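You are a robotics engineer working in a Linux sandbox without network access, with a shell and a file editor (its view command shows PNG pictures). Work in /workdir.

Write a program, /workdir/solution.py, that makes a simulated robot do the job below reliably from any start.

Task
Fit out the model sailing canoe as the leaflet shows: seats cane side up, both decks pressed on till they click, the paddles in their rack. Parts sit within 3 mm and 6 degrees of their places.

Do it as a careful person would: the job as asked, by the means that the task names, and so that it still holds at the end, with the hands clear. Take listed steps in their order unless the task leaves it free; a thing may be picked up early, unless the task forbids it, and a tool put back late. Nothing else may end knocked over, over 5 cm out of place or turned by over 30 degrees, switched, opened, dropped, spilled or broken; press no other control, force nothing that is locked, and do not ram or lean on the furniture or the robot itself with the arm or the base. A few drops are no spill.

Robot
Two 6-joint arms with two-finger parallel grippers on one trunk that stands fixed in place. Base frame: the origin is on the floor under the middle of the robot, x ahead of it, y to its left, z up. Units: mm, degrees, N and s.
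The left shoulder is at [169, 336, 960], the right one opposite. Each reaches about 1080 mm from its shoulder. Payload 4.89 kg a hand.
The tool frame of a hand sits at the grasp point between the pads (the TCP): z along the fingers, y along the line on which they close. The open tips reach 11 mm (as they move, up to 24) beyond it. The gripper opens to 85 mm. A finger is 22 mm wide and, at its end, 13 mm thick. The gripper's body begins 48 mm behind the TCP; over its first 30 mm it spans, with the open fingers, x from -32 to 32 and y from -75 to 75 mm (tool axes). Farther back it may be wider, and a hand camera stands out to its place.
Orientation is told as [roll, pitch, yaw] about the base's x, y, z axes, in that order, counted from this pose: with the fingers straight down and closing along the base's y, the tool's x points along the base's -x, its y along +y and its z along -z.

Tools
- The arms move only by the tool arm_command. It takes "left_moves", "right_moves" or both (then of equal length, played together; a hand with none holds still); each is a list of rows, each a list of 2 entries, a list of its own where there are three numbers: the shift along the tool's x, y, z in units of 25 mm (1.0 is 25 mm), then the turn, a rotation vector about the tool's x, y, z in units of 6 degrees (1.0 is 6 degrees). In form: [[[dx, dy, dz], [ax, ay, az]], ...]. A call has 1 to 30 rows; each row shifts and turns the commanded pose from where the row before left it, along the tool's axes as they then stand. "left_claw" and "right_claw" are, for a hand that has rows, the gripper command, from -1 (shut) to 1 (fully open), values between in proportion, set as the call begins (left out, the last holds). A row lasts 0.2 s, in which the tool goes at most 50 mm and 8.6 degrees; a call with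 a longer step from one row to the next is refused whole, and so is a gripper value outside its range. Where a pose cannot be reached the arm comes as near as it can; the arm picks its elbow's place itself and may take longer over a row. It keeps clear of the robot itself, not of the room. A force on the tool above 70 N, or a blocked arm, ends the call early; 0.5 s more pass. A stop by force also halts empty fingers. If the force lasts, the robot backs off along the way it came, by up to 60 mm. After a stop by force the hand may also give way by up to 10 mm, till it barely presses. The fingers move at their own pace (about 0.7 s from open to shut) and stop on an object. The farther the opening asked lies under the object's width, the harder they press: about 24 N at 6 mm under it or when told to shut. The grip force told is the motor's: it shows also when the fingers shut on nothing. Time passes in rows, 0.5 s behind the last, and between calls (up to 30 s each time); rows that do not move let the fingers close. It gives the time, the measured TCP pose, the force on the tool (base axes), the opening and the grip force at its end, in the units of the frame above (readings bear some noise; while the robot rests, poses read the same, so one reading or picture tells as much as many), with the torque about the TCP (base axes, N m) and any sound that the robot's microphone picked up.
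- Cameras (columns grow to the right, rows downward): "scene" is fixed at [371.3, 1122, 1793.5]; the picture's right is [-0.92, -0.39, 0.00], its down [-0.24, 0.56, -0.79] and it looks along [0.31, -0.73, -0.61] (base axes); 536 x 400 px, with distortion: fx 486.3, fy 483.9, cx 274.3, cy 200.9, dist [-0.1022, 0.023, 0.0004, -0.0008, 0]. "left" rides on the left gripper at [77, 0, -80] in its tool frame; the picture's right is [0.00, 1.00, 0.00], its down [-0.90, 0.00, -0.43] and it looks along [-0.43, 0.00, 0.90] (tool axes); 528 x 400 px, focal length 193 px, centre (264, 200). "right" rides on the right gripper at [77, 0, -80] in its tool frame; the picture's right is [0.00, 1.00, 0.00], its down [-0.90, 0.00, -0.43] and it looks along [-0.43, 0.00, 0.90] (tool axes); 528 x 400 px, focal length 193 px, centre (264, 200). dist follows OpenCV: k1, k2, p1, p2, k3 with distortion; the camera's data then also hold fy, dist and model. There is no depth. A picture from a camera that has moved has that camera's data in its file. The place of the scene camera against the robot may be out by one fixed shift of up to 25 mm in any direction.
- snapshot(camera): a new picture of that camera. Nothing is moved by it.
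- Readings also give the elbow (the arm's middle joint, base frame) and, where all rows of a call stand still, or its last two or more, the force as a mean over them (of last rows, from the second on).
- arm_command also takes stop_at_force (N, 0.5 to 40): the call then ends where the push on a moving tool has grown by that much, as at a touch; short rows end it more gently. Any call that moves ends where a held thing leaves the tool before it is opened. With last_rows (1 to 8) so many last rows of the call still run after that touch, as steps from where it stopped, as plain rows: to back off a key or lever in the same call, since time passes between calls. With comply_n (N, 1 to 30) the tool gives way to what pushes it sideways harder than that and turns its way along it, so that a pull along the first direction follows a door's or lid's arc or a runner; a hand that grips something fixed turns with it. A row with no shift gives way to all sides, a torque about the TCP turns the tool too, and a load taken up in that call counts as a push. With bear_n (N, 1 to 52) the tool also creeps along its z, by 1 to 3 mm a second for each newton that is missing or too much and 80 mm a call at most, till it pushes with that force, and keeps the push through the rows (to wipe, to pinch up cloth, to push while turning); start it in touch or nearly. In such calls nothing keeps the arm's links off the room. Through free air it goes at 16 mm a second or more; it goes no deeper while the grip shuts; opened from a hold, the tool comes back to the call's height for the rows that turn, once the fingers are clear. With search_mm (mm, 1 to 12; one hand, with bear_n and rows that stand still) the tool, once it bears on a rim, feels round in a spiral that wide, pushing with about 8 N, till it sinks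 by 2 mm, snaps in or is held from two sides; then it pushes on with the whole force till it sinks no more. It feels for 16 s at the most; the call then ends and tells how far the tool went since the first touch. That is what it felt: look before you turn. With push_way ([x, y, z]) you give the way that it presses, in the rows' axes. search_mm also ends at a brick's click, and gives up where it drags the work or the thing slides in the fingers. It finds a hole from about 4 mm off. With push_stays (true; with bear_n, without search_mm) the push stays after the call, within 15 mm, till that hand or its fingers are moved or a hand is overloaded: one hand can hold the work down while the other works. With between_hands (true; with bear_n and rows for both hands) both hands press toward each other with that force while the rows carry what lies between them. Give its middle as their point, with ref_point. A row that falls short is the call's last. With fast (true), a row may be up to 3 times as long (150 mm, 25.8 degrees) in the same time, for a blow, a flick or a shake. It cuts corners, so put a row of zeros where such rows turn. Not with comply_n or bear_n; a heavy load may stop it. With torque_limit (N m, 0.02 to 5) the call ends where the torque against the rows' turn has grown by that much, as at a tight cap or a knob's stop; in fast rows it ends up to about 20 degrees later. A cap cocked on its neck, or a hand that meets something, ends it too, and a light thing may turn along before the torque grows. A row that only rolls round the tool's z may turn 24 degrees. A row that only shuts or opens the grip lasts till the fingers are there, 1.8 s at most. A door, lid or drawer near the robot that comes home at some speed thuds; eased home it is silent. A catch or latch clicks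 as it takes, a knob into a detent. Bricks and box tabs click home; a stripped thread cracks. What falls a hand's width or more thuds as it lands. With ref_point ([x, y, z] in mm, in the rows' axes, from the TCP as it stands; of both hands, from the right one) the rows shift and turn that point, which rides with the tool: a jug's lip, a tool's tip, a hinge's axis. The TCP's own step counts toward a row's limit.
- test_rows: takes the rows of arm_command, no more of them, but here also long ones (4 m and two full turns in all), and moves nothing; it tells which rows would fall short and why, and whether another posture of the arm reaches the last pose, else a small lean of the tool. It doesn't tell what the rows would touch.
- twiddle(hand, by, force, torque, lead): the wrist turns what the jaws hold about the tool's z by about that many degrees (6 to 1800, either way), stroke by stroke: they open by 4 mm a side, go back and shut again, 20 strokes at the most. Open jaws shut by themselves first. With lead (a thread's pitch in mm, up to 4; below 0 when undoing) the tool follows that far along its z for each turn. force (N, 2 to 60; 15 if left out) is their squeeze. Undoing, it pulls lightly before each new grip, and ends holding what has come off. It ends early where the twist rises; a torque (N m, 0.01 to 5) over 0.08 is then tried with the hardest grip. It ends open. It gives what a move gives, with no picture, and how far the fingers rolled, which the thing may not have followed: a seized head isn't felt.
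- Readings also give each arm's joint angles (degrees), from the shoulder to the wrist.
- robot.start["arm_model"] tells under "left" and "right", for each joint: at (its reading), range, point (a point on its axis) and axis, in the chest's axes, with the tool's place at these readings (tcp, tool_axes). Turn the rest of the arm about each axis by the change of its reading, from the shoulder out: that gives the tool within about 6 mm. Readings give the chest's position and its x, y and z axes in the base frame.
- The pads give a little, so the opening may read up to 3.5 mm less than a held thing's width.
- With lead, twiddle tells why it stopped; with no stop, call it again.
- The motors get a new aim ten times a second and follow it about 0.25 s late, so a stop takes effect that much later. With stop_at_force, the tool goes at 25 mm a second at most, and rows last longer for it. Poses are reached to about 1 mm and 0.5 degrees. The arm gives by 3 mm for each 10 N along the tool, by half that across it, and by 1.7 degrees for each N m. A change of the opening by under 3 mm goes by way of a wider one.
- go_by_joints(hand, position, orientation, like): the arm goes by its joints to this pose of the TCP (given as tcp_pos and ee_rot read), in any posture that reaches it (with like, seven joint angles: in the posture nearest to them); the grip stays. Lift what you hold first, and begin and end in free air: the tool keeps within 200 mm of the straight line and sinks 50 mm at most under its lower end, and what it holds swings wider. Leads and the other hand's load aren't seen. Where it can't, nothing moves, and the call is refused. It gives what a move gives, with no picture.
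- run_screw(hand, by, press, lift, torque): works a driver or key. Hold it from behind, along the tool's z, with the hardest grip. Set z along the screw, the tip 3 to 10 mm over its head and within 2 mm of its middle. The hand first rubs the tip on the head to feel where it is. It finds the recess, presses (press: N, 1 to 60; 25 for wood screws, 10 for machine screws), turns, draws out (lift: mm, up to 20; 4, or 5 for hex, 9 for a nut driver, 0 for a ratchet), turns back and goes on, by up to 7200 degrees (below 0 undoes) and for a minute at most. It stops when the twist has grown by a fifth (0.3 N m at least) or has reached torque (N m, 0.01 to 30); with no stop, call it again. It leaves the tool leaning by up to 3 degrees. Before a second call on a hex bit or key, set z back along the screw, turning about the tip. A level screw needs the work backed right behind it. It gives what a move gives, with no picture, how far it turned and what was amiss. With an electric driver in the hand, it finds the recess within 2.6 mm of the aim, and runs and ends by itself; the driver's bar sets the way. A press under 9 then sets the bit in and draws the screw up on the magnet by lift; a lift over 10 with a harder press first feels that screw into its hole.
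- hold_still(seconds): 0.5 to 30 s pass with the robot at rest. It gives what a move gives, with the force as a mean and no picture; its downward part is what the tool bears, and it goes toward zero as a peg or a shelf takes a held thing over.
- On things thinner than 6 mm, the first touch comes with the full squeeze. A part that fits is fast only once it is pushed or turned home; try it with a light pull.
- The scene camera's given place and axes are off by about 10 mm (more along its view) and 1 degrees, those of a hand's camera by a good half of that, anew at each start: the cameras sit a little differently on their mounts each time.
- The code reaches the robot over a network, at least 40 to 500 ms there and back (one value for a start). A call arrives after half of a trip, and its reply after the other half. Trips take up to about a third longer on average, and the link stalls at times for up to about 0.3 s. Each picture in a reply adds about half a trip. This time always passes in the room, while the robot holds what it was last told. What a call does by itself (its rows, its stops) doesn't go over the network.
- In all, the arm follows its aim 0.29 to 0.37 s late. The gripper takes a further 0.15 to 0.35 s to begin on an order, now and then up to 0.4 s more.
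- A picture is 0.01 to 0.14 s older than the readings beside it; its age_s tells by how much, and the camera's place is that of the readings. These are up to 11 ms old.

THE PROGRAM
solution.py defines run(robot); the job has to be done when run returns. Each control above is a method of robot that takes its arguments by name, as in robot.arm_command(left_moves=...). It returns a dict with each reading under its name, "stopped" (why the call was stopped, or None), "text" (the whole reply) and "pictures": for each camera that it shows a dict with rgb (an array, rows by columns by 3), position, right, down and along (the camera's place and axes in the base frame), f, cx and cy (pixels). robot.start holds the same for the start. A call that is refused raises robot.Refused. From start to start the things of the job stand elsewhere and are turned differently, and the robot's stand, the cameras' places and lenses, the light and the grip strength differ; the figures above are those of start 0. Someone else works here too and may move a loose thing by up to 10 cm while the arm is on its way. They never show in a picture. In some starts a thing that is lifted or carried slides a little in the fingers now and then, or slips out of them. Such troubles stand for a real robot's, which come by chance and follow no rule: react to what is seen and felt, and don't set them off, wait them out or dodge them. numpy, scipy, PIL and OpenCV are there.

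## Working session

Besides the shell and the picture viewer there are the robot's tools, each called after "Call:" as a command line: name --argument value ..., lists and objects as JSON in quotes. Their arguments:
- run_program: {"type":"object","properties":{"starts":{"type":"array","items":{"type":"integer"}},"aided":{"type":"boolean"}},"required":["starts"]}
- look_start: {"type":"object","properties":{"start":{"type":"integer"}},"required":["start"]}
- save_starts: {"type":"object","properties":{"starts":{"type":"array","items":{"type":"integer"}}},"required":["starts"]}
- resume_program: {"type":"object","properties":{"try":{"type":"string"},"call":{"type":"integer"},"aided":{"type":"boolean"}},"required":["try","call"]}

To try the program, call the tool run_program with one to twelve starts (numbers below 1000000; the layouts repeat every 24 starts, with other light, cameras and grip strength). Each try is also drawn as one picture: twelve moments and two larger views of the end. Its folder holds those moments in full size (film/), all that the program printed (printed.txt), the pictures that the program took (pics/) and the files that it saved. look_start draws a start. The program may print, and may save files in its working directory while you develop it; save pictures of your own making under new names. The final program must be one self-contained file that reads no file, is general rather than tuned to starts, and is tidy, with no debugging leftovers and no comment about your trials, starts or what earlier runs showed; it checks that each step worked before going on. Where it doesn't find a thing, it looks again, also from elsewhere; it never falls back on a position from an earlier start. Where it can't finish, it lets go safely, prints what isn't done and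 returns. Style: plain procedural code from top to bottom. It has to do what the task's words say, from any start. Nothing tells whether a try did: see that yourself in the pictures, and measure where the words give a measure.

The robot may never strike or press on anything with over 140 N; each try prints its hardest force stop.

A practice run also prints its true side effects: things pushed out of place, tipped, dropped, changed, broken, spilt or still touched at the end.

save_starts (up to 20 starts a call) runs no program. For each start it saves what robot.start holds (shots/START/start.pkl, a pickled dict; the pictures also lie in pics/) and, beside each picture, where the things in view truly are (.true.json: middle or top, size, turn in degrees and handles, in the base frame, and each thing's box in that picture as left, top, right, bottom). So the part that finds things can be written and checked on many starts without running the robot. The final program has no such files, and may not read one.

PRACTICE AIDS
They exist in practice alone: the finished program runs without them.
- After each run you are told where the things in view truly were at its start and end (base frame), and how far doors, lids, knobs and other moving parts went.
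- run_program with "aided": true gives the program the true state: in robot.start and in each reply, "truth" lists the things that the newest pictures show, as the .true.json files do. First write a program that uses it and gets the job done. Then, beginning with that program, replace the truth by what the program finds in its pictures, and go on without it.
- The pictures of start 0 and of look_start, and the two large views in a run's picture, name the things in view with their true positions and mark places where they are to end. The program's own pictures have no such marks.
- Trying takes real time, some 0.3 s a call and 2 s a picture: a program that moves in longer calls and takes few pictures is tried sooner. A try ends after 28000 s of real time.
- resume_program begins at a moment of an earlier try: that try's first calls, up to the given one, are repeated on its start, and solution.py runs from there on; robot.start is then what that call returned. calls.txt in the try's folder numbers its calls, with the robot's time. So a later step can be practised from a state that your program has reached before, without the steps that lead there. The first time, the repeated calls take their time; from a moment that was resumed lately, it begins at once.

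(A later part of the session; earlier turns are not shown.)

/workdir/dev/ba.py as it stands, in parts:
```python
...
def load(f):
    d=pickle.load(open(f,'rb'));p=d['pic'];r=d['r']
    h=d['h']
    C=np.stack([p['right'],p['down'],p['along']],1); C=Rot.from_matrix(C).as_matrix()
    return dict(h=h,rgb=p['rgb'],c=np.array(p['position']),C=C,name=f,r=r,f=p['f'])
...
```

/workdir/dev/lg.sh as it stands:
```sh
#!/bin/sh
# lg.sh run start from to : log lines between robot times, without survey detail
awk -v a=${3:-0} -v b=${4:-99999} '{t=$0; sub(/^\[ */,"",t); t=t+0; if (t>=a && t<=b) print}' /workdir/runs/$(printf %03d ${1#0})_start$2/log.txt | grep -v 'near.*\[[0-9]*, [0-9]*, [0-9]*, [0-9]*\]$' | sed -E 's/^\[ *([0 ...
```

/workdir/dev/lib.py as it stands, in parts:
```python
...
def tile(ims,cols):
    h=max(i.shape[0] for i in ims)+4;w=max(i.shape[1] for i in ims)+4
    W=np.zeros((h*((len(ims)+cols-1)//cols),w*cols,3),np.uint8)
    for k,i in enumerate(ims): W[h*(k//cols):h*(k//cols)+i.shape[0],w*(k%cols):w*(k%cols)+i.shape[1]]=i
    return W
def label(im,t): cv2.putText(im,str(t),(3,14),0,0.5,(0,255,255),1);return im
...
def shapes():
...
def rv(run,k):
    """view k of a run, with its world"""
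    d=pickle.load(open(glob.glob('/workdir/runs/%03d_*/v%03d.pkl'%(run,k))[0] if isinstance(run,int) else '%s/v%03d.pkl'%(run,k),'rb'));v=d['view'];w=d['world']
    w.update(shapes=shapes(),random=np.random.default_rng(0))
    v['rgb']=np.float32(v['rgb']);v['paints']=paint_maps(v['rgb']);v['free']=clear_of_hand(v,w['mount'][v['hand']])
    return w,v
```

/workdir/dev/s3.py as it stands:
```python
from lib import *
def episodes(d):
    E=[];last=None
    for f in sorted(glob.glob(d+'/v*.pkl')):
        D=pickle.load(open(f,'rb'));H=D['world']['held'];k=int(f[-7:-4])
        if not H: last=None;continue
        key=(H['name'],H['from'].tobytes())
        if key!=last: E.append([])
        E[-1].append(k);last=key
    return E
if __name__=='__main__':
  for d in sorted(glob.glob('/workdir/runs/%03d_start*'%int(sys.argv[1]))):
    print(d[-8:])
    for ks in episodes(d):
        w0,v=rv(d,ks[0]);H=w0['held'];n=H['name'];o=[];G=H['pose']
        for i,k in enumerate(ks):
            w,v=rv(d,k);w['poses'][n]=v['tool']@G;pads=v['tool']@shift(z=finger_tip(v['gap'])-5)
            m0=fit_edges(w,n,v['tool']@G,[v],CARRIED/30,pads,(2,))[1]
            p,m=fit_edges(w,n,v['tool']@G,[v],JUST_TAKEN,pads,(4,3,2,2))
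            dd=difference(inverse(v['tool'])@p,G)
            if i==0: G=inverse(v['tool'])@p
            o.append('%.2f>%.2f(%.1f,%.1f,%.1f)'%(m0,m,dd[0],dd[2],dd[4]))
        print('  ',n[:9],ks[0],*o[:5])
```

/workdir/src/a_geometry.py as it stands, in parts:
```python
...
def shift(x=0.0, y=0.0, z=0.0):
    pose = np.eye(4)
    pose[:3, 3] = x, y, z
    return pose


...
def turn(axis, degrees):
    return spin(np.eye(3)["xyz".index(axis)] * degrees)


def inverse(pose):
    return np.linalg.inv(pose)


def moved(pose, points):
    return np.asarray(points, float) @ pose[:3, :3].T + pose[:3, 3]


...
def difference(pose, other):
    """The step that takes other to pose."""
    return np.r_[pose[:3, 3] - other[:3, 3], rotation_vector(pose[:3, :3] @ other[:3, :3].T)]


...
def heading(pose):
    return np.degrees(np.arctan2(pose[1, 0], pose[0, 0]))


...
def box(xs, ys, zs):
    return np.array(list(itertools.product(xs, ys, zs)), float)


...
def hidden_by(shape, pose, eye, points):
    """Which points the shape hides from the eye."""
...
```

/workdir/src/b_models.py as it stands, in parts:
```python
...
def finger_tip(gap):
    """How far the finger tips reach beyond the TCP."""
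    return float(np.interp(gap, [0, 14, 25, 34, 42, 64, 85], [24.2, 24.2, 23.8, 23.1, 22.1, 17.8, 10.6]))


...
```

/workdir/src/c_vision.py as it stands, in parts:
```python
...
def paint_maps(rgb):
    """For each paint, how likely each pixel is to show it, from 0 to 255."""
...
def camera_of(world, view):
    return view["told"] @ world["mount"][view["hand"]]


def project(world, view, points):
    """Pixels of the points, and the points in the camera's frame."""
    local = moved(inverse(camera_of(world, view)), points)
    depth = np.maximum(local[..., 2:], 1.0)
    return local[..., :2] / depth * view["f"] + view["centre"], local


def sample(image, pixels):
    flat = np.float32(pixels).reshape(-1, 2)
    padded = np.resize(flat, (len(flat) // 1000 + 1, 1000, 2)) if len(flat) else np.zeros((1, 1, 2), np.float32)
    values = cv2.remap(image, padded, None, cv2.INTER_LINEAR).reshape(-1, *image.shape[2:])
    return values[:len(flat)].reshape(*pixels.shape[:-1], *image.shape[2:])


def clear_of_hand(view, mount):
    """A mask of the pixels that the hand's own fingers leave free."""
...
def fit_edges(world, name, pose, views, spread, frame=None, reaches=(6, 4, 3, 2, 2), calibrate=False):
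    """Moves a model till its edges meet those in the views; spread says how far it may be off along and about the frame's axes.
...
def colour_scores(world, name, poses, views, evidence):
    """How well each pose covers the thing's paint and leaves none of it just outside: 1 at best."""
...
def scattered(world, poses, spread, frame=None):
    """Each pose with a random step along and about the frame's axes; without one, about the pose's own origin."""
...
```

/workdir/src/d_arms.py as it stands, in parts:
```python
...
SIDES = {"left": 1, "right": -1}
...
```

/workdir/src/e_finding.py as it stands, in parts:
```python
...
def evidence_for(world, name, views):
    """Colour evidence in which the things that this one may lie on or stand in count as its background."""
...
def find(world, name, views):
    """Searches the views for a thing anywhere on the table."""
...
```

```bash
cd /workdir; for s in 33 34 31; do echo "--- $s"; W=150 dev/lg.sh 19 $s | grep -E "grip|aim|bear |seated|plan|went since" | sed -E "s/, 'stopped.*//; s/\('(left|right)', 'cost/\1/; s/\['bear_n', 'search_mm'\]//; s/ gap [0-9.]+$//; s/ F \[.*\]//" | head -$([ $s = 33 ] && echo 100 || echo 45); done
```

```text
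--- 33
123 p18] plan floor board left 2.0 w 26 open 38', ([890.7, 111.7, 768.9, 8.9, -7.7, 50.6]), 'to', ([698.1, 61.7, 808.3, -12. , -0.2, -89.9])
138 p20] grip floor board change [ 0.4 0.3 -0.4 -0. 0.3 0.2] met 0.84 col 0.72
147 p21] grip floor board change [-0.2 -0.4 -0.1 0. -0.1 0. ] met 0.78 col 0.76
147 p21] aim [-0.3 0.6 0. 0. 0. 0. ]
150 p22] grip floor board change [ 0.2 0.1 -0. 0. 0.1 0. ] met 0.82 col 0.65
150 p22] aim [-0.4 0.3 -0. 0. 0. 0. ]
160 p22] bear 3 {} off [0.8 0. 2.7 0.1 0.2 0. ] 
164 p22] ! left  ['the left tool went since the first touch: [-0.8, 1.5, -0.1]'
164 p22] bear 5 {'search_mm': 2} off [-0.5 1.4 -0. -0.4 -0.3 -0.3] 
177 p24] seated floor board [-0.9 -0. -0.5 -0.1 -0. -0. ] met 0.81 col 0.83 [22, 23]
187 p26] plan short seat left 1.2 w 26 open 38', ([821.6, 383.4, 777.2, 5.5, -35.9, -3.2]), 'to', ([695.7, 171.7, 836.4, 0. , -12.2, 0.1]))
205 p28] grip short seat change [-0.6 0.1 -0.3 0. -0.1 -0.2] met 0.56 col 0.58
210 p29] grip short seat change [ 0.1 -0.1 -0. 0. -0. -0.1] met 0.69 col 0.24
210 p29] aim [ 0. 0.1 0. -0. -0. 0. ]
212 p30] grip short seat change [ 0.1 -0.1 -0. 0. -0. -0. ] met 0.67 col 0.17
212 p30] aim [-0.1 -0.1 -0. -0. 0. 0. ]
225 p30] bear 3 {} off [ 0.4 -0.2 -0.2 -0.1 0.3 0. ] 
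235 p32] seated short seat [-0. -0. 0.4 -0. 1.7 0.3] met 0.77 col 0.76 [30, 31]
245 p34] plan yoke left -0.2 w 14 open 26', ([882.1, 295.4, 778.7, -0.2, -0.1, 9.3]), 'to', ([698. , 59.7, 832.4, -0. , -0.2, 0.1]))
259 p36] grip yoke change [ 0.1 -0.3 -0.1 -0. -0.4 -0.2] met 0.86 col 0.80
263 p37] grip yoke change [-0. 0.1 -0. 0. -0. 0. ] met 0.75 col 0.73
263 p37] aim [-0.4 0.4 0. 0. -0. -0. ]
266 p38] grip yoke change [-0. 0.1 0. 0. 0. 0. ] met 0.70 col 0.60
266 p38] aim [-0.2 0.3 -0.1 0. 0. -0. ]
276 p38] bear 3 {} off [-0. 0.1 -0.8 -0.1 0.2 -0.1] 
287 p40] seated yoke [ 0. 0.4 -0.2 0. -0.3 0.1] met 0.63 col 0.57 [38, 39]
297 p42] plan long seat left -0.2 w 26 open 38', ([891. , 237.9, 779.1, 0.4, -0.2, 9.2]), 'to', ([698.1, 1.7, 831.9, -0. , -0.2, 0.1]))
311 p44] grip long seat change [ 0.7 -0.1 -0. -0.1 0.3 -0.1] met 0.72 col 0.33
316 p45] grip long seat change [-0.3 0.1 -0.1 0. -0. 0.1] met 0.67 col 0.11
316 p45] aim [-0.3 0.3 -0. 0. 0. -0. ]
318 p46] grip long seat change [ 0.1 0.1 -0. -0. -0.1 -0. ] met 0.78 col 0.06
318 p46] aim [-0.4 0.1 0. 0. -0. -0.1]
324 p46] bear 3 {} off [-0.3 0.2 0.4 0. 0.1 0. ] 
334 p48] seated long seat [ 0. 0. -0.3 0. -0.6 0. ] met 0.72 col 0.79 [46, 47]
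345 p50] plan mast thwart left 0.5 w 20 open 32', ([717.8, 352.9, 765.8, -0.1, 0.1, 107.8]), 'to', ([698.2, -58.3, 835. , -0. , -0.2, 0.1]))
364 p52] grip mast thwart change [-0. 0.2 -0. -0. -0.5 0. ] met 0.84 col 0.77
372 p53] grip mast thwart change [-1.1 -0.2 3.9 -0.5 -2.7 -0.3] met 0.66 col 0.66
372 p53] aim [-0.4 0.2 -0. 0. 0. -0. ]
374 p54] grip mast thwart change [ 0.1 0. 0.1 -0. 0. -0. ] met 0.72 col 0.61
374 p54] aim [-0.5 0.4 -0.1 0. 0. -0. ]
387 p54] bear 3 {} off [ 0.4 0.1 1. 0.1 -0.1 -0.1] 
398 p56] seated mast thwart [-0. 0.3 1.2 -0. 2.5 -0. ] met 0.60 col 0.51 [54, 55]
412 p58] plan bow deck right 0.1 w 16 open 28', ([ 755.2, -273.1, 774.9, -0. , 0.1, -24.6]), 'to', ([ 698.3, -117.3, 848.9, -0. , -0.2, -89.
425 p60] grip bow deck change [ 0.2 -0.3 0. 0.1 -0.6 -0.1] met 0.77 col 0.57
431 p61] grip bow deck change [-0.1 0. -0. -0. -0. 0. ] met 0.78 col 0.47
431 p61] aim [-0.4 0.1 -0. 0. 0. -0. ]
433 p62] grip bow deck change [-0.3 -0.1 -0.1 0. -0. -0.1] met 0.40 col 0.35
433 p62] aim [-0.3 0.1 -0. 0. 0. -0. ]
438 p62] bear 3 {} off [ 0.4 0.1 1.1 -0.1 -0.2 0.2] 
442 p62] ! right  ['the right tool went since the first touch: [-0.9, -0.1, -1.5]', 'heard: snap'
442 p62] bear 5 {'search_mm': 2} off [-0.4 -0.1 -0.6 -0.1 -0.5 0.2] click
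452 p64] seated bow deck [-0.1 0. -0.5 0.6 -0.2 0.3] met 0.67 col 0.69 [62, 63]
466 p66] plan stern deck left 0.1 w 16 open 28', ([738.2, 467.8, 774.7, 0. , 0.3, -15.2]), 'to', ([697.6, 236.7, 848.8, -0. , -0.2, 90.1]))
483 p68] grip stern deck change [ 0. -0.3 -0.2 -0. -0.1 0.3] met 0.81 col 0.55
489 p69] grip stern deck change [-0.2 0.2 -0.1 -0. 0. 0.1] met 0.77 col 0.43
489 p69] aim [-0. 0.1 0.1 0. -0. 0. ]
492 p70] grip stern deck change [ 0.1 0.1 -0. -0. 0. 0. ] met 0.76 col 0.30
492 p70] aim [ 0.1 0. 0.1 0. -0. -0. ]
497 p70] bear 3 {} off [ 0. 0.3 -0.2 -0. -0. -0.1] click
512 p72] seated stern deck [-0. 0. -0.1 -0.6 0.7 0.2] met 0.74 col 0.56 [70, 71]
529 p74] plan aft paddle right 0.8 w 18 open 30', ([ 873.5, -224.3, 889.6, 22. , 2.3, 96.5]), 'to', ([775.1, 171.8, 904.9, 0. , -24.2, 0.1])
543 p76] grip aft paddle change [ 0.2 -1.5 0.1 0.3 0. -0.1] met 0.85 col 0.59
550 p77] grip aft paddle change [ 0.1 0.8 0.1 -0.2 -0. 0.2] met 0.72 col 0.21
550 p77] aim [ 0.4 -0.1 0. 0. 0. -0. ]
553 p78] grip aft paddle change [ 0.1 -0.4 0. 0.1 0. -0.1] met 0.75 col 0.10
553 p78] aim [ 0.3 -0.3 -0. 0. 0. -0. ]
564 p78] bear 3 {} off [-0.4 -0.1 5.5 0. -0.1 0.1] 
582 p78] ! right  ['the right tool went since the first touch: [-0.6, 0.9, -0.9]'] gap 18.0 [775.8, 173.2, 907.5]
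582 p78] bear 5 {'search_mm': 2} off [-1.1 1. 0.6 -0.2 -0.1 -0.2] 
604 p80] seated aft paddle [ 0. -0. -1.3 -0.1 2.7 1.5] met 0.57 col 0.39 [78, 79]
689 p93] plan fore paddle right 0.2 w 18 open 30', ([ 870.6, -178.7, 888.5, 8.6, 1.2, 96.1]), 'to', ([777.5, 107.8, 904.3, 0. , -12.2, 0.1])
702 p95] grip fore paddle change [-1. 0.3 0.3 -0.5 -0.5 0.1] met 0.78 col 0.59
709 p96] grip fore paddle change [-0.6 0.2 0.1 -0. -0.2 0. ] met 0.87 col 0.29
709 p96] aim [ 0.3 -0.1 -0.1 0. 0. 0. ]
712 p97] grip fore paddle change [ 0.1 -0.1 0. 0. 0. -0. ] met 0.86 col 0.26
712 p97] aim [ 0.2 -0.3 -0.1 0. 0. 0. ]
719 p97] bear 3 {} off [ 0.2 -0.8 -0.9 0.2 0. -0. ] 
740 p99] seated fore paddle [ 0. -0. -1.1 0.1 2.5 1. ] met 0.59 col 0.42 [97, 98]
752 p101] plan mast right 0.2 w 8 open 20', ([ 863. , -128.9, 943.3, -1.9, -12.2, 7.5]), 'to', ([695.5, -58.3, 977.7, 0. , -12.2, 0.1]))
767 p103] grip mast change [ 0.6 -0.8 -0. 0.2 0.1 0.3] met 0.85 col 0.59
771 p104] grip mast change [ 0.4 -0.2 -0.1 -0. 0.1 -0.1] met 0.85 col 0.51
771 p104] aim [ 0.3 -0. 0. -0. 0. -0. ]
774 p105] grip mast change [-0.1 0.2 0. -0.1 -0. -0. ] met 0.89 col 0.51
774 p105] aim [ 0.1 0.1 0. 0. -0. 0. ]
786 p105] bear 3 {} off [ 0.6 -0.3 9.1 -0. 0.2 -0.2] 
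804 p105] ! right  ['the right tool went since the first touch: [-0.1, 1.5, -0.8]'] gap 8.0 [695.7, -56.2, 976.0]
804 p105] bear 5 {'search_mm': 2} off [ 0.7 1.4 -1.7 0.1 -0.1 -1. ] 
817 p107] seated mast [ 0. 0. -2. -1. 0.2 5.2] met 0.44 col 0.38 [105, 106]
817 p107] plan mast left 0.0 w 8 open 20', ([695.4, -49.3, 975. , -3. , -1.1, 5.2]), 'to', ([697.7, -58.3, 975.9, -0. , -0.2, 0.1]))
842 p109] grip mast change [-0.3 -0.8 0. 0.3 -0.1 -0.5] met 0.88 col 0.52
874 p111] plan mast left 0.0 w 8 open 20', ([695.5, -48.6, 974.6, -3.3, -0.8, 5.2]), 'to', ([697.7, -58.3, 975.9, -0. , -0.2, 0.1]))
890 p113] grip mast change [-0.3 -0.9 0. 0.2 -0.1 0.2] met 0.90 col 0.52
928 p115] plan mast left 0.0 w 8 open 20', ([695.2, -48.5, 974.6, -3.1, -0.6, 5.3]), 'to', ([697.7, -58.3, 975.9, -0. , -0.2, 0.1]))
942 p117] grip mast change [ 1.7 0.1 -0. -0. 0.5 -0.9] met 0.71 col 0.22
973 p119] plan mast left 0.0 w 8 open 20', ([696.2, -48.4, 974.7, -3.2, -0.5, 10.9]), 'to', ([697.7, -58.3, 975.9, -0. , -0.2, 0.1]))
987 p121] grip mast change [-0.7 -0. 0. -0. -0.2 0.1] met 0.82 col 0.51
1023 p123] plan mast left 0.0 w 8 open 20', ([697.4, -48.6, 975.1, -3.1, -0.2, 11.1]), 'to', ([697.7, -58.3, 975.9, -0. , -0.2, 0.1]))
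1037 p125] grip mast change [ 0.2 0.5 0.1 -0.2 -0. -0. ] met 0.82 col 0.50
1069 p127] plan mast left 0.0 w 8 open 20', ([697.4, -47.9, 974.6, -3.3, -0.1, 11.1]), 'to', ([697.7, -58.3, 975.9, -0. , -0.2, 0.1]))
1083 p129] grip mast change [ 1. -0.8 0.1 0.2 0.2 -0. ] met 0.87 col 0.51
--- 34
123 p18] plan floor board right 2.5 w 26 open 38', ([894.6, 19.8, 769.6, 7. , -9.4, 37.8]), 'to', ([698.4, 58. , 808.6, 11.7, -0.4, 90. ]))
150 p20] grip floor board change [ 0. -0.5 -0.7 -0. 0.6 -0. ] met 0.68 col 0.69
155 p21] grip floor board change [-0.6 -0.4 0.1 0. 0. -0. ] met 0.75 col 0.67
155 p21] aim [0.2 0.1 0.1 0. 0. 0. ]
157 p22] grip floor board change [ 0.2 0.1 0. 0. -0.1 0. ] met 0.78 col 0.59
157 p22] aim [ 0. -0. 0.1 0. 0. -0. ]
174 p22] bear 3 {} off [0.3 0.3 0.3 0.2 0.2 0.4] 
187 p24] seated floor board [ 0.9 -0. -0.6 0.3 -0. -0. ] met 0.78 col 0.87 [22, 23]
282 p37] plan short seat left 2.9 w 26 open 38', ([715.8, 316.1, 767.9, -34.2, -12.3, 109.5]), 'to', ([716.3, 172.3, 836.4, -0.3, 35.6, -0.1
301 p39] grip short seat change [-0.4 -0.2 -0.1 0.1 -0.1 -0. ] met 0.71 col 0.75
311 p40] grip short seat change [-0.4 -0.2 -0.1 0. -0.1 -0. ] met 0.74 col 0.74
311 p40] aim [-0.3 0.3 0.1 0. -0. 0. ]
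314 p41] grip short seat change [-0.1 0. -0. 0. -0. -0. ] met 0.78 col 0.72
314 p41] aim [-0.4 0.3 0.2 0. 0. 0. ]
319 p41] bear 3 {} off [ 0.1 -0.6 2. -0.1 0.2 -0.1] 
324 p41] ! left  ['the left tool went since the first touch: [0.8, -0.4, 0.0]'
324 p41] bear 5 {'search_mm': 2} off [ 0.7 -0.9 0.1 0.1 0.3 0. ] 
336 p43] seated short seat [-0. -0.7 1. 0. -0.1 0. ] met 0.75 col 0.85 [41, 42]
346 p45] plan yoke left -0.1 w 14 open 26', ([910.9, 309.3, 778.6, -0. , 0.4, 9.9]), 'to', ([698.3, 60.3, 832.7, -0.3, -0.4, -0. ]))
361 p47] grip yoke change [-0.3 -0.4 -0. -0. 0.2 -0. ] met 0.83 col 0.80
366 p48] grip yoke change [ 0.1 0. 0. 0. -0. 0. ] met 0.72 col 0.68
366 p48] aim [-0.6 0.4 0.2 0. -0. -0.1]
369 p49] grip yoke change [ 0.1 -0.1 0. -0. -0. -0.1] met 0.53 col 0.61
369 p49] aim [-0.4 0.5 0.2 0. -0. -0.2]
378 p49] bear 3 {} off [ 0.2 -0.7 -0.5 0.2 -0.1 0.1] 
389 p51] seated yoke [-0. -0.2 0.3 0. -2.7 -0.4] met 0.59 col 0.55 [49, 50]
400 p53] plan long seat left -0.0 w 26 open 38', ([920.6, 251.9, 778.6, -0.7, 0.1, 9.7]), 'to', ([698.2, 2.3, 832.5, -0.3, -0.4, -0. ]))
416 p55] grip long seat change [ 0.7 -0.6 -0.1 -0.1 -0.1 -0.3] met 0.66 col 0.35
421 p56] grip long seat change [10.4 -0.5 18.9 -0.1 42.2 1.3] met 0.58 col 0.59
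421 p56] aim [-0.5 -0.1 0. 0. -0. -0.2]
426 p57] grip long seat change [16.5 0.5 -9.6 0.7 26.5 0.1] met 0.58 col 0.79
426 p57] aim [-0.5 -0.1 -0.2 0. -0. -0.1]
436 p57] bear 3 {} off [ 0.2 -0.1 -8.4 -0.1 0.1 0.2] 
448 p59] seated long seat [-0. -0.1 1.7 0. -4.3 -0.4] met 0.51 col 0.49 [57, 58]
448 p59] plan long seat left 0.3 w 26 open 38', ([698.4, -4.8, 821.2, 9.4, -12. , 8. ]), 'to', ([700.3, 2.3, 834.3, -0.3, 11.6, -0.1]))
462 p61] grip long seat change [-0.1 -0.1 -0. 0.3 -0.1 -1.1] met 0.65 col 0.28
466 p62] grip long seat change [ 3.9 0.2 -6.2 -0.1 -8.1 -0.3] met 0.65 col 0.14
466 p62] aim [-0.6 0. 0.2 0. -0. -0.1]
469 p63] grip long seat change [ 0.9 0.2 -2.7 0.1 -10.2 0.3] met 0.71 col 0.12
469 p63] aim [-0.7 -0. 0. 0. -0. 0. ]
475 p64] grip long seat change [ 3.8 -0.6 1.3 -0.8 -18.4 -0.5] met 0.62 col 0.50
475 p64] aim [-0.6 -0.1 0.1 0. -0. 0. ]
503 p66] plan long seat left 0.5 w 26 open 38', ([702.6, 1.8, 825.8, -12.1, -16.6, 8.7]), 'to', ([707.9, 2.3, 834.4, -0.3, 11.6, -0.1]))
518 p68] grip long seat change [ 1.7 -1. 0.3 0.2 -0. -0.8] met 0.67 col 0.53
522 p69] grip long seat change [ 3. -0. -3.1 0.9 -25.1 -0.5] met 0.64 col 0.36
--- 31
132 p18] plan floor board right 2.0 w 26 open 38', ([895.9, -62.1, 768.4, 10. , -6.3, 59.2]), 'to', ([697.8, -38.4, 807.2, -11.5, -1.2, -90.
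158 p20] grip floor board change [ 0.7 -0.8 -0.7 0. -0.4 0.1] met 0.78 col 0.76
168 p21] grip floor board change [0.1 0.6 0. 0. 0. 0.2] met 0.58 col 0.19
168 p21] aim [-0.4 -0. 0.1 -0. 0. -0. ]
171 p22] grip floor board change [ 0. -0.1 -0.1 -0. -0.1 -0.1] met 0.65 col 0.06
171 p22] aim [-0.5 -0. 0.1 0. 0. -0. ]
178 p22] bear 3 {} off [ 0.1 0.3 11.8 -0.3 -0.1 -0. ] 
183 p22] ! right  ['the right tool went since the first touch: [-0.6, 1.1, -10.8]'
183 p22] bear 5 {'search_mm': 2} off [-0.5 1.3 0.8 0.6 0.1 -0.2] 
198 p24] seated floor board [-0.9 -0. 0.4 -0.5 -0. -0.2] met 0.67 col 0.65 [22, 23]
215 p26] plan short seat None
215 p26] plan short seat right 0.4 w 26 open 38', ([844.6, 397.9, 766.5, 17.1, -4.2, 31.7]), 'to', ([695. , 71.3, 836.3, 0.5, -13.2, 0. ]))
215 p26] plan short seat left 2.6 w 63 open 75', ([845.2, 400.8, 761.3, 0.6, -0.5, -57.1]), 'to', ([878.5, -39.4, 760.9, -6. , -10.4, -30. ]
238 p28] grip short seat change [10.6 -0.5 1. -0.1 44.5 -1.1] met 0.64 col 0.25
280 p30] plan short seat left 2.3 w 26 open 38', ([868.1, 146.9, 792.5, -8.9, 7.7, 47.9]), 'to', ([699.1, 71.3, 837.7, 0.4, 10.8, 0.1]))
300 p32] grip short seat change [ 1.2 0.3 -0.2 -0. -0.3 -0.1] met 0.68 col 0.45
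305 p33] grip short seat change [-0.1 -0.1 -0. 0. -0. -0.1] met 0.64 col 0.35
305 p33] aim [-0.2 0.4 0.1 0. 0. -0. ]
308 p34] grip short seat change [-0.2 -0. -0.1 0. -0. -0. ] met 0.63 col 0.31
308 p34] aim [-0.1 0.6 0.1 -0. 0. 0.1]
318 p34] bear 3 {} off [ 0.2 -0.3 0.5 -0.4 0.1 0.1] 
331 p36] seated short seat [ 0. -0.2 -0.1 -0. 0.9 0.2] met 0.73 col 0.83 [34, 35]
357 p40] plan long seat left 0.9 w 26 open 38', ([891.4, 120. , 783.3, -3.8, -13.1, 15.1]), 'to', ([695.2, -98.7, 834.9, 0.5, -13.2, 0. ]))
357 p40] plan long seat left 2.6 w 26 open 38', ([896.6, 121.4, 783.9, -0.5, -24.7, 15.9]), 'to', ([880.9, -42.8, 767.1, -20.8, -12. , -60. 
376 p42] grip long seat change [ 1. -0.1 -0.4 -0.1 0.2 -0.1] met 0.52 col 0.36
400 p44] plan yoke left 2.2 w 14 open 26', ([ 885.3, 165.8, 782.3, 9.8, -7.1, -126.6]), 'to', ([690.9, -40.7, 835.7, 0.4, 10.8, 0.1]))
415 p46] grip yoke change [-0.3 -0.3 -0. 0. -0. -0.1] met 0.78 col 0.68
423 p47] grip yoke change [ 0. 0.2 0. 0. -0. -0. ] met 0.65 col 0.40
423 p47] aim [-0.3 -0.8 0.5 -0. -0. 0. ]
426 p48] grip yoke change [-2.9 0.5 6. -0.9 4.8 0.3] met 0.61 col 0.47
426 p48] aim [-0.2 0.3 0.3 0. -0. -0.1]
444 p48] bear 3 {} off [-0. -0.2 2.7 -0.1 0.1 0. ] 
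452 p48] ! left  ['the left tool went since the first touch: [3.1, 1.2, -8.4]'
452 p48] bear 5 {'search_mm': 2} off [ 3.1 1.2 -5.9 -0.3 0.3 -0.3] 
464 p50] seated yoke [-0. 0.6 0.7 0. -1.3 -0.2] met 0.58 col 0.52 [48, 49]
477 p52] plan long seat right 0.5 w 26 open 38', ([872.4, -35.4, 766.5, -6.8, -6.7, 120.4]), 'to', ([707. , -98.6, 832.3, 0.4, 10.8, 0.1]))
502 p54] grip long seat change [ 1.6 -0.4 0.4 0. 1.5 0.1] met 0.65 col 0.38
510 p55] grip long seat change [-0.2 0. 0. -0. 0. 0.1] met 0.57 col 0.11
510 p55] aim [-0.9 -0.7 0.2 -0. -0. -0. ]
513 p56] grip long seat change [-0.2 0.1 0. -0. 0. 0. ] met 0.46 col 0.05
513 p56] aim [-0.8 -1. 0.2 -0. -0. 0. ]
521 p56] bear 3 {} off [ 0.1 0.2 7.2 -0.2 -0.1 -0.1] 
529 p56] ! right  ['the right tool went since the first touch: [-0.5, 1.3, -4.4]'
529 p56] bear 5 {'search_mm': 2} off [-0.4 1.2 2.7 -0.3 0.3 0.5] 
533 p56] bear 4 {} off [-0.6 1.2 2.6 -0.4 0.3 0.5] 
```

```bash
cd /workdir/dev; export OMP_NUM_THREADS=1 OPENBLAS_NUM_THREADS=1; cat > k1.py <<'E'
from lib import *
TY={25:-90,28:10,29:10,31:-40,32:-40,33:60,34:60,35:10}
def fresh(d,n=16):
    w=dict(shapes=shapes(),poses={},mount={h:np.eye(4) for h in SIDES},random=np.random.default_rng(0),table=740.,held=None,fitted=[],**{'put in':set()})
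    V=[]
    for k in range(n):
        v=pickle.load(open(d+'/v%03d.pkl'%k,'rb'))['view'];v['rgb']=np.float32(v['rgb']);v['paints']=paint_maps(v['rgb']);v['free']=clear_of_hand(v,np.eye(4));V.append(v)
    return w,V
def show(t,s,w,p,m): print(s,t,difference(p,shift(698,TY[s],740)),'met %.2f'%m,*[difference(x,np.eye(4)) for x in w['mount'].values()])
if __name__=='__main__':
  for s in TY:
    w,V=fresh('/workdir/runs/019_start%d'%s);t=time.time()
    p,m,c=find(w,'hull',V[:8]);show('find',s,w,p,m)
    p=shift(*p[:2,3],740)@turn('z',heading(p))
    SP=np.array([10,10,1,.02,.02,3])
    p,m=fit_edges(w,'hull',p,V[:8],SP,reaches=(12,9,6,4,3),calibrate=True);show('far ',s,w,p,m)
    p=shift(*p[:2,3],740)@turn('z',heading(p))
    p,m=fit_edges(w,'hull',p,V,SP,reaches=(9,6,4,3,2,2),calibrate=True);show('all ',s,w,p,m)
    print('    ',np.array([fit_edges(w,'hull',p,[v],SP/1000,reaches=(2,))[1] for v in V]),'%.0fs'%(time.time()-t))
E
python3 k1.py
```

```text
25 find [ 1.93 -3.16  4.2  -0.6   0.22 -0.16] met 0.48 [0. 0. 0. 0. 0. 0.] [0. 0. 0. 0. 0. 0.]
25 far  [ 2.   -1.02  0.08 -0.   -0.    0.02] met 0.88 [-2.04 -2.46  1.85 -0.57 -0.18  0.25] [-2.24 -1.28  6.25  0.42  0.82  0.02]
25 all  [ 0.04 -0.34  0.36 -0.02 -0.   -0.05] met 0.86 [-1.33 -3.41 -0.06 -0.57 -0.16  0.29] [-2.08 -3.21  4.9   0.36  0.85  0.07]
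     [0.85 0.34 0.76 0.91 0.85 0.77 0.84 0.88 0.88 0.88 0.81 0.84 0.85 0.85 0.86 0.85] 9s
28 find [ 5.07 -2.52 -4.53 -0.05  0.59 -0.26] met 0.50 [0. 0. 0. 0. 0. 0.] [0. 0. 0. 0. 0. 0.]
28 far  [ 1.83 -0.16 -0.05 -0.   -0.01  0.02] met 0.89 [-0.21  3.45 10.75  0.61  0.46  0.3 ] [ 2.75  0.67 -6.66 -0.14  0.12 -0.35]
28 all  [-0.2   0.14  0.57  0.01 -0.   -0.1 ] met 0.85 [0.39 2.51 9.71 0.63 0.32 0.36] [ 2.97 -1.49 -8.1  -0.19  0.12 -0.23]
     [0.85 0.54 0.69 0.91 0.81 0.7  0.84 0.86 0.9  0.87 0.89 0.85 0.86 0.81 0.76 0.85] 7s
29 find [ 1.96  9.17 -0.77  0.2   0.18 -0.2 ] met 0.49 [0. 0. 0. 0. 0. 0.] [0. 0. 0. 0. 0. 0.]
29 far  [ 0.44  7.53 -0.01  0.   -0.   -0.03] met 0.88 [-1.36 -2.56 -1.91  0.05  0.1  -0.32] [ 1.99  2.4  -0.7   0.13 -0.04 -0.29]
29 all  [-0.11  0.35  1.02  0.02 -0.   -0.1 ] met 0.87 [-9.03 -1.99 -2.85  0.08  0.12 -0.25] [-5.5   1.92 -2.    0.08 -0.04 -0.18]
     [0.9  0.78 0.75 0.89 0.78 0.75 0.85 0.91 0.91 0.91 0.86 0.83 0.85 0.83 0.84 0.86] 7s
31 find [-3.41  1.53  5.05  0.15 -0.91 -0.83] met 0.42 [0. 0. 0. 0. 0. 0.] [0. 0. 0. 0. 0. 0.]
31 far  [-3.82  0.69  0.07  0.   -0.   -0.01] met 0.87 [ 1.47 -1.68  1.27  0.32  0.16  0.08] [-3.84 -3.19  5.98 -0.62  0.12  0.47]
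31 all  [ 0.06 -0.09  0.12 -0.   -0.    0.05] met 0.85 [0.44 0.51 3.75 0.24 0.17 0.01] [-4.24  0.34  8.37 -0.58  0.11  0.41]
     [0.84 0.64 0.76 0.85 0.84 0.85 0.85 0.88 0.89 0.87 0.83 0.82 0.84 0.77 0.84 0.84] 8s
32 find [-14.15  -2.04   4.38   0.27   0.06   0.17] met 0.50 [0. 0. 0. 0. 0. 0.] [0. 0. 0. 0. 0. 0.]
32 far  [-11.28   1.51   0.13   0.    -0.    -0.01] met 0.91 [ 0.4  -2.3   5.03 -0.31  0.37  0.08] [-3.9  -7.45  4.1  -0.29 -0.64 -0.23]
32 all  [-11.32   1.72  -1.51   0.01   0.    -0.  ] met 0.55 [-1.86 -1.98  3.26 -0.31  0.87  0.27] [-2.85 -7.31  4.48 -0.17 -0.83 -0.31]
     [0.84 0.34 0.6  0.9  0.89 0.   0.85 0.91 0.22 0.72 0.27 0.25 0.28 0.72 0.28 0.28] 8s
33 find [ 4.76  1.55  1.13  0.04 -0.24  0.01] met 0.71 [0. 0. 0. 0. 0. 0.] [0. 0. 0. 0. 0. 0.]
33 far  [ 4.21  1.8   0.03  0.   -0.   -0.02] met 0.88 [ 3.09  0.41  2.04  0.28 -0.41 -0.02] [-2.66 -0.09 -1.34 -0.05 -0.42 -0.23]
33 all  [ 0.19 -0.35  0.56 -0.01 -0.    0.11] met 0.86 [ 0.42 -2.47 -1.37  0.31 -0.28 -0.08] [-5.1  -2.66 -3.57 -0.06 -0.31 -0.34]
     [0.87 0.75 0.67 0.9  0.76 0.16 0.8  0.92 0.9  0.88 0.87 0.85 0.86 0.84 0.87 0.83] 8s
34 find [-0.84  1.2  -0.89 -0.32 -0.09 -0.76] met 0.43 [0. 0. 0. 0. 0. 0.] [0. 0. 0. 0. 0. 0.]
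34 far  [-0.58  3.17 -0.06  0.01 -0.   -0.04] met 0.89 [ 0.54  0.13 -5.19 -0.32  0.35  0.4 ] [-0.77  3.23  1.45 -0.    0.23 -0.14]
34 all  [ 0.54 -0.3   1.18 -0.01 -0.02  0.04] met 0.87 [-3.33  1.28 -5.67 -0.38  0.41  0.38] [-4.23  4.45  1.43 -0.12  0.29 -0.22]
     [0.9  0.75 0.79 0.91 0.81 0.67 0.81 0.93 0.87 0.9  0.88 0.8  0.85 0.83 0.85 0.85] 9s
35 find [ 1.88 -5.37  3.71 -0.31  0.31 -0.13] met 0.50 [0. 0. 0. 0. 0. 0.] [0. 0. 0. 0. 0. 0.]
35 far  [ 1.4  -2.78 -0.01 -0.   -0.   -0.02] met 0.87 [-0.65 -1.41  3.18 -0.27  0.12  0.81] [-1.29  2.21 -3.45 -0.02 -0.2  -0.6 ]
35 all  [-0.    0.43  0.57  0.02 -0.01 -0.07] met 0.87 [ 2.12 -2.2   1.59 -0.33  0.17  0.88] [ 2.06  1.01 -4.45 -0.03 -0.18 -0.54]
     [0.87 0.76 0.72 0.91 0.86 0.78 0.83 0.9  0.91 0.87 0.9  0.86 0.83 0.85 0.86 0.85] 9s
```

```bash
cd /workdir/dev; export OMP_NUM_THREADS=1 OPENBLAS_NUM_THREADS=1; cat > k2.py <<'E'
from k1 import *
for s in TY:
    w,V=fresh('/workdir/runs/019_start%d'%s);t=time.time()
    p,m,c=find(w,'hull',V[:8])
    p=shift(*p[:2,3],740)@turn('z',heading(p))
    SP=np.array([10,10,1,.02,.02,3])
    p,m=fit_edges(w,'hull',p,V[:8],SP,reaches=(12,9,6,4,3),calibrate=True)
    steps=box(range(-20,21,2),range(-20,21,2),[0]);sc=0;Rf=camera_of(w,V[0])[:3,:3]
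    for v,e in zip(V[8:],evidence_for(w,'hull',V[8:])):
        P=np.tile(p,(len(steps),1,1));P[:,:3,3]+=steps-steps@Rf@camera_of(w,v)[:3,:3].T
        sc=sc+colour_scores(w,'hull',P,[v],[e])
    d=steps[sc.argmax()];p=shift(*d)@p
    for h in SIDES: w['mount'][h]=w['mount'][h]@shift(*d@Rf)
    show('gauge',s,w,p,sc.max()/8)
    p,m=fit_edges(w,'hull',p,V,SP,reaches=(6,4,3,2,2),calibrate=True);show('all  ',s,w,p,m)
E
python3 k2.py > /tmp/k2.txt &
cat > s10.py <<'E'
from lib import *
from s3 import episodes
def slopes(v):
    g=cv2.GaussianBlur(np.log(v['rgb']+12),(0,0),0.8)
    gx,gy=cv2.Sobel(g,-1,1,0),cv2.Sobel(g,-1,0,1)
    # doubled angle, saturated
    a,b=(gx*gx-gy*gy).sum(2),(2*gx*gy).sum(2);m=np.hypot(a,b)
    return np.dstack([a,b])/(m+float(os.environ.get('K',0.1)))[...,None]
def marks(w,v,n,T):
    sh=w['shapes'][n];mask=np.zeros(v['free'].shape,np.uint8);px=project(w,v,moved(T,sh['corners']))[0]
    for s in sh['solids']: cv2.fillConvexPoly(mask,cv2.convexHull(px[s].round().astype(np.int32)),1)
    S=slopes(v);ok=(mask*cv2.erode(v['free'],np.ones((3,3)))>0)&(np.linalg.norm(S,axis=2)>0.3)
    pix=np.argwhere(ok)[:,::-1];cam=camera_of(w,v)
    c=moved(T,sh['cloud']);c=c[~hidden_by(sh,T,cam[:3,3],c)];p,l=project(w,v,c)
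    z=l[cKDTree(p).query(pix)[1],2:]
    return moved(inverse(T)@cam,np.c_[(pix-v['centre'])/v['f']*z,z]),S[ok]
def score(w,v,S,poses,pts,ref):
    P=np.einsum('nij,kj->nki',poses[:,:3,:3],pts)+poses[:,None,:3,3]
    return (sample(S,project(w,v,P)[0])*ref).sum((1,2))/(ref*ref).sum()
if __name__=='__main__':
  for d in sorted(glob.glob('/workdir/runs/019_start*')):
    for ks in episodes(d):
        if len(ks)<3: continue
        w0,v0=rv(d,ks[0]);n=w0['held']['name'];G=pickle.load(open(d+'/v%03d.pkl'%ks[1],'rb'))['world']['held']['pose']
        T=v0['tool']@G;pts,ref=marks(w0,v0,n,T);o=[]
        pts,ref=pts[::max(1,len(pts)//500)],ref[::max(1,len(pts)//500)]
        pads=v0['tool']@shift(z=finger_tip(v0['gap'])-5)
        P=scattered(w0,np.tile(T,(3000,1,1)),np.array([4,0,4,0,6,0])*1.,pads);P[0]=T
        for k in ks[1:3]:
            w,v=rv(d,k);s=score(w0,v0,slopes(v),P,pts,ref)
            c=w0['shapes'][n]['corners'];disp=np.linalg.norm((P[:,:3,:3]-T[:3,:3])@c.T+(P[:,:3,3:]-T[:3,3:]),axis=1).max(1)
            o.append('s0 %.2f best>3 %.2f  det(>3) %.2f det(2-5) %.2f'%(s[0],s[disp>3].max(),(s[disp>3]*1.1<s[0]).mean(),(s[(disp>2)&(disp<5)]*1.1<s[0]).mean()))
        print(d[-2:],n[:9].ljust(9),ks[0],len(pts),*o,sep=' | ')
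E
python3 s10.py; wait; cat /tmp/k2.txt
```

```text
25 | floor boa | 19 | 517 | s0 0.87 best>3 0.81  det(>3) 1.00 det(2-5) 0.97 | s0 0.88 best>3 0.81  det(>3) 1.00 det(2-5) 0.99
25 | short sea | 27 | 615 | s0 0.85 best>3 0.71  det(>3) 1.00 det(2-5) 1.00 | s0 0.89 best>3 0.75  det(>3) 1.00 det(2-5) 1.00
25 | yoke      | 35 | 528 | s0 0.86 best>3 0.82  det(>3) 0.99 det(2-5) 0.93 | s0 0.79 best>3 0.74  det(>3) 0.99 det(2-5) 0.95
25 | long seat | 43 | 567 | s0 0.84 best>3 0.70  det(>3) 1.00 det(2-5) 1.00 | s0 0.88 best>3 0.72  det(>3) 1.00 det(2-5) 1.00
25 | mast thwa | 51 | 573 | s0 0.64 best>3 0.61  det(>3) 0.99 det(2-5) 0.97 | s0 0.55 best>3 0.55  det(>3) 0.98 det(2-5) 0.94
25 | mast thwa | 57 | 612 | s0 0.87 best>3 0.81  det(>3) 1.00 det(2-5) 0.98 | s0 0.80 best>3 0.76  det(>3) 0.99 det(2-5) 0.97
25 | bow deck  | 65 | 534 | s0 0.47 best>3 0.46  det(>3) 0.97 det(2-5) 0.93 | s0 0.48 best>3 0.46  det(>3) 1.00 det(2-5) 0.97
25 | bow deck  | 92 | 531 | s0 0.57 best>3 0.55  det(>3) 0.98 det(2-5) 0.92 | s0 0.51 best>3 0.50  det(>3) 0.99 det(2-5) 0.95
25 | bow deck  | 111 | 597 | s0 0.67 best>3 0.67  det(>3) 0.81 det(2-5) 0.57 | s0 0.62 best>3 0.62  det(>3) 0.78 det(2-5) 0.54
25 | bow deck  | 132 | 596 | s0 0.65 best>3 0.62  det(>3) 0.99 det(2-5) 0.95 | s0 0.59 best>3 0.56  det(>3) 0.99 det(2-5) 0.97
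25 | stern dec | 140 | 528 | s0 0.49 best>3 0.49  det(>3) 0.97 det(2-5) 0.85 | s0 0.47 best>3 0.47  det(>3) 0.96 det(2-5) 0.81
25 | aft paddl | 159 | 795 | s0 0.90 best>3 0.89  det(>3) 0.88 det(2-5) 0.63 | s0 0.91 best>3 0.90  det(>3) 0.90 det(2-5) 0.63
28 | floor boa | 19 | 509 | s0 0.78 best>3 0.76  det(>3) 0.97 det(2-5) 0.79 | s0 0.79 best>3 0.77  det(>3) 0.97 det(2-5) 0.78
28 | short sea | 27 | 567 | s0 0.30 best>3 0.80  det(>3) 0.62 det(2-5) 0.47 | s0 0.29 best>3 0.71  det(>3) 0.61 det(2-5) 0.50
28 | short sea | 33 | 511 | s0 0.79 best>3 0.73  det(>3) 1.00 det(2-5) 0.99 | s0 0.79 best>3 0.73  det(>3) 1.00 det(2-5) 0.98
28 | yoke      | 41 | 536 | s0 0.64 best>3 0.69  det(>3) 0.93 det(2-5) 0.68 | s0 0.64 best>3 0.71  det(>3) 0.90 det(2-5) 0.63
28 | yoke      | 47 | 536 | s0 0.89 best>3 0.84  det(>3) 1.00 det(2-5) 0.98 | s0 0.84 best>3 0.78  det(>3) 1.00 det(2-5) 0.99
28 | yoke      | 55 | 542 | s0 0.90 best>3 0.85  det(>3) 0.99 det(2-5) 0.97 | s0 0.83 best>3 0.79  det(>3) 0.99 det(2-5) 0.96
29 | floor boa | 19 | 512 | s0 0.82 best>3 0.74  det(>3) 1.00 det(2-5) 0.99 | s0 0.82 best>3 0.74  det(>3) 1.00 det(2-5) 0.98
29 | short sea | 27 | 647 | s0 0.86 best>3 0.65  det(>3) 1.00 det(2-5) 1.00 | s0 0.85 best>3 0.63  det(>3) 1.00 det(2-5) 1.00
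29 | short sea | 35 | 660 | s0 0.82 best>3 0.63  det(>3) 1.00 det(2-5) 1.00 | s0 0.06 best>3 0.42  det(>3) 0.66 det(2-5) 0.71
29 | short sea | 41 | 597 | s0 0.73 best>3 0.63  det(>3) 1.00 det(2-5) 1.00 | s0 0.72 best>3 0.62  det(>3) 1.00 det(2-5) 1.00
29 | yoke      | 49 | 573 | s0 0.80 best>3 0.74  det(>3) 1.00 det(2-5) 0.96 | s0 0.71 best>3 0.68  det(>3) 0.99 det(2-5) 0.91
29 | long seat | 57 | 538 | s0 0.79 best>3 0.65  det(>3) 1.00 det(2-5) 1.00 | s0 0.74 best>3 0.61  det(>3) 1.00 det(2-5) 1.00
31 | floor boa | 19 | 510 | s0 0.81 best>3 0.73  det(>3) 1.00 det(2-5) 0.99 | s0 0.83 best>3 0.74  det(>3) 1.00 det(2-5) 0.99
31 | short sea | 31 | 575 | s0 0.85 best>3 0.74  det(>3) 1.00 det(2-5) 1.00 | s0 0.85 best>3 0.75  det(>3) 1.00 det(2-5) 1.00
31 | yoke      | 45 | 576 | s0 0.30 best>3 0.33  det(>3) 0.90 det(2-5) 0.78 | s0 0.28 best>3 0.29  det(>3) 0.86 det(2-5) 0.58
31 | long seat | 53 | 563 | s0 0.80 best>3 0.72  det(>3) 1.00 det(2-5) 1.00 | s0 0.80 best>3 0.73  det(>3) 1.00 det(2-5) 1.00
31 | long seat | 63 | 578 | s0 0.81 best>3 0.70  det(>3) 1.00 det(2-5) 1.00 | s0 0.84 best>3 0.74  det(>3) 1.00 det(2-5) 1.00
31 | mast thwa | 71 | 547 | s0 0.73 best>3 0.69  det(>3) 1.00 det(2-5) 0.98 | s0 0.63 best>3 0.63  det(>3) 0.99 det(2-5) 0.95
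31 | bow deck  | 79 | 547 | s0 0.75 best>3 0.71  det(>3) 0.99 det(2-5) 0.90 | s0 0.54 best>3 0.52  det(>3) 1.00 det(2-5) 0.96
31 | stern dec | 87 | 541 | s0 0.80 best>3 0.73  det(>3) 1.00 det(2-5) 0.98 | s0 0.66 best>3 0.61  det(>3) 1.00 det(2-5) 0.97
33 | floor boa | 19 | 533 | s0 0.86 best>3 0.80  det(>3) 1.00 det(2-5) 0.95 | s0 0.87 best>3 0.83  det(>3) 1.00 det(2-5) 0.94
33 | short sea | 27 | 619 | s0 0.76 best>3 0.69  det(>3) 1.00 det(2-5) 1.00 | s0 0.79 best>3 0.71  det(>3) 1.00 det(2-5) 1.00
33 | yoke      | 35 | 579 | s0 0.79 best>3 0.76  det(>3) 0.98 det(2-5) 0.88 | s0 0.74 best>3 0.70  det(>3) 0.99 det(2-5) 0.92
33 | long seat | 43 | 531 | s0 0.89 best>3 0.77  det(>3) 1.00 det(2-5) 1.00 | s0 0.88 best>3 0.76  det(>3) 1.00 det(2-5) 1.00
33 | mast thwa | 51 | 581 | s0 0.38 best>3 0.55  det(>3) 0.69 det(2-5) 0.48 | s0 0.34 best>3 0.53  det(>3) 0.61 det(2-5) 0.45
33 | bow deck  | 59 | 581 | s0 0.62 best>3 0.60  det(>3) 0.97 det(2-5) 0.85 | s0 0.43 best>3 0.43  det(>3) 0.87 det(2-5) 0.69
33 | stern dec | 67 | 526 | s0 0.71 best>3 0.68  det(>3) 0.98 det(2-5) 0.89 | s0 0.67 best>3 0.63  det(>3) 0.98 det(2-5) 0.89
33 | aft paddl | 75 | 510 | s0 0.64 best>3 0.74  det(>3) 0.84 det(2-5) 0.41 | s0 0.64 best>3 0.73  det(>3) 0.81 det(2-5) 0.37
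33 | fore padd | 94 | 672 | s0 0.79 best>3 0.79  det(>3) 0.97 det(2-5) 0.78 | s0 0.78 best>3 0.78  det(>3) 0.96 det(2-5) 0.76
33 | mast      | 102 | 559 | s0 0.91 best>3 0.88  det(>3) 0.99 det(2-5) 0.89 | s0 0.87 best>3 0.84  det(>3) 0.99 det(2-5) 0.83
34 | floor boa | 19 | 520 | s0 0.87 best>3 0.85  det(>3) 0.99 det(2-5) 0.89 | s0 0.86 best>3 0.84  det(>3) 0.99 det(2-5) 0.88
34 | short sea | 38 | 537 | s0 0.85 best>3 0.80  det(>3) 1.00 det(2-5) 0.98 | s0 0.85 best>3 0.80  det(>3) 1.00 det(2-5) 0.98
34 | yoke      | 46 | 542 | s0 0.76 best>3 0.74  det(>3) 0.97 det(2-5) 0.79 | s0 0.73 best>3 0.72  det(>3) 0.94 det(2-5) 0.73
34 | long seat | 54 | 567 | s0 0.88 best>3 0.76  det(>3) 1.00 det(2-5) 1.00 | s0 0.80 best>3 0.70  det(>3) 1.00 det(2-5) 1.00
34 | long seat | 60 | 565 | s0 0.73 best>3 0.68  det(>3) 1.00 det(2-5) 1.00 | s0 0.59 best>3 0.59  det(>3) 0.99 det(2-5) 0.94
34 | long seat | 67 | 522 | s0 0.76 best>3 0.69  det(>3) 1.00 det(2-5) 1.00 | s0 0.18 best>3 0.51  det(>3) 0.24 det(2-5) 0.11
34 | long seat | 73 | 523 | s0 0.78 best>3 0.72  det(>3) 1.00 det(2-5) 1.00 | s0 0.28 best>3 0.56  det(>3) 0.56 det(2-5) 0.46
35 | floor boa | 19 | 520 | s0 0.74 best>3 0.72  det(>3) 0.96 det(2-5) 0.75 | s0 0.75 best>3 0.73  det(>3) 0.96 det(2-5) 0.74
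35 | short sea | 27 | 609 | s0 0.81 best>3 0.70  det(>3) 1.00 det(2-5) 1.00 | s0 0.76 best>3 0.66  det(>3) 1.00 det(2-5) 1.00
35 | short sea | 35 | 517 | s0 0.80 best>3 0.70  det(>3) 1.00 det(2-5) 1.00 | s0 0.77 best>3 0.65  det(>3) 1.00 det(2-5) 1.00
25 gauge [-0.   -1.02  0.08 -0.   -0.    0.02] met 0.44 [-2.05 -4.05  0.64 -0.57 -0.18  0.25] [-2.27 -2.85  5.01  0.42  0.82  0.02]
25 all   [ 0.04 -0.34  0.37 -0.02 -0.01 -0.05] met 0.86 [-1.33 -3.41 -0.07 -0.57 -0.16  0.29] [-2.08 -3.2   4.89  0.36  0.85  0.07]
28 gauge [-0.17 -0.16 -0.05 -0.   -0.01  0.02] met 0.41 [-0.21  1.86  9.53  0.61  0.46  0.3 ] [ 2.73 -0.93 -7.86 -0.14  0.12 -0.35]
28 all   [-0.2   0.14  0.56  0.   -0.01 -0.1 ] met 0.85 [0.39 2.5  9.71 0.63 0.33 0.36] [ 2.97 -1.5  -8.1  -0.19  0.12 -0.23]
29 gauge [ 0.44 -0.47 -0.01  0.   -0.   -0.03] met 0.43 [-9.36 -2.55 -1.88  0.05  0.1  -0.32] [-6.01  2.41 -0.7   0.13 -0.04 -0.29]
29 all   [-0.11  0.35  1.02  0.02 -0.01 -0.1 ] met 0.87 [-9.03 -2.   -2.85  0.08  0.12 -0.25] [-5.5   1.91 -2.    0.08 -0.04 -0.18]
31 gauge [ 0.18  0.69  0.07  0.   -0.   -0.01] met 0.41 [1.49 1.5  3.7  0.32 0.16 0.08] [-3.84  0.03  8.36 -0.62  0.12  0.47]
31 all   [ 0.06 -0.09  0.13 -0.   -0.01  0.05] met 0.85 [0.45 0.51 3.74 0.24 0.17 0.01] [-4.24  0.35  8.35 -0.58  0.11  0.41]
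32 gauge [ 0.72 -0.49  0.13  0.   -0.   -0.01] met 0.41 [-1.55  7.24 12.31 -0.31  0.37  0.08] [-5.93  2.11 11.35 -0.29 -0.64 -0.23]
32 all   [ 0.03 -0.25  1.01 -0.   -0.    0.06] met 0.89 [-1.81  6.66 10.6  -0.39  0.47  0.03] [-6.39  1.92 11.04 -0.28 -0.48 -0.22]
33 gauge [ 0.21 -0.2   0.03  0.   -0.   -0.02] met 0.44 [ 1.09 -2.77 -0.38  0.28 -0.41 -0.02] [-4.68 -3.28 -3.75 -0.05 -0.42 -0.23]
33 all   [ 0.19 -0.35  0.57 -0.   -0.01  0.11] met 0.86 [ 0.43 -2.46 -1.38  0.31 -0.28 -0.08] [-5.11 -2.66 -3.57 -0.06 -0.31 -0.34]
34 gauge [ 1.42 -0.83 -0.06  0.01 -0.   -0.04] met 0.42 [-3.45  1.72 -3.96 -0.32  0.35  0.4 ] [-4.75  4.85  2.69 -0.    0.23 -0.14]
34 all   [ 0.55 -0.3   1.17 -0.01 -0.02  0.04] met 0.87 [-3.33  1.28 -5.67 -0.38  0.41  0.38] [-4.23  4.44  1.43 -0.12  0.29 -0.22]
35 gauge [-0.6   1.22 -0.01 -0.   -0.   -0.02] met 0.41 [ 3.36 -3.    1.98 -0.27  0.12  0.81] [ 2.69  0.53 -4.63 -0.02 -0.2  -0.6 ]
35 all   [-0.    0.43  0.57  0.02 -0.01 -0.07] met 0.87 [ 2.12 -2.2   1.58 -0.33  0.17  0.88] [ 2.06  1.01 -4.45 -0.03 -0.18 -0.54]
```

```bash
cd /workdir/dev; export OMP_NUM_THREADS=1 OPENBLAS_NUM_THREADS=1; cat > s11.py <<'E'
from lib import *
ims=[]
a=list(map(int,sys.argv[2:]))
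for s,k,j in zip(a[::3],a[1::3],a[2::3]):
    P=[pickle.load(open('/workdir/runs/%03d_start%d/v%03d.pkl'%(int(sys.argv[1]),s,q),'rb'))['view']['rgb'][115:290,234:294,::-1] for q in (k,j)]
    im=np.hstack(P);im=np.uint8(255*(im/255.)**0.6)
    ims.append(label(cv2.resize(im,None,fx=3.3,fy=3.3,interpolation=cv2.INTER_CUBIC),'%d %d %d'%(s,k,j)))
cv2.imwrite('/tmp/a.png',tile(ims,3))
E
python3 s11.py 19 28 27 28 28 41 42 31 45 46 33 51 52 33 75 76 25 140 141
```

```text
(no output)
```

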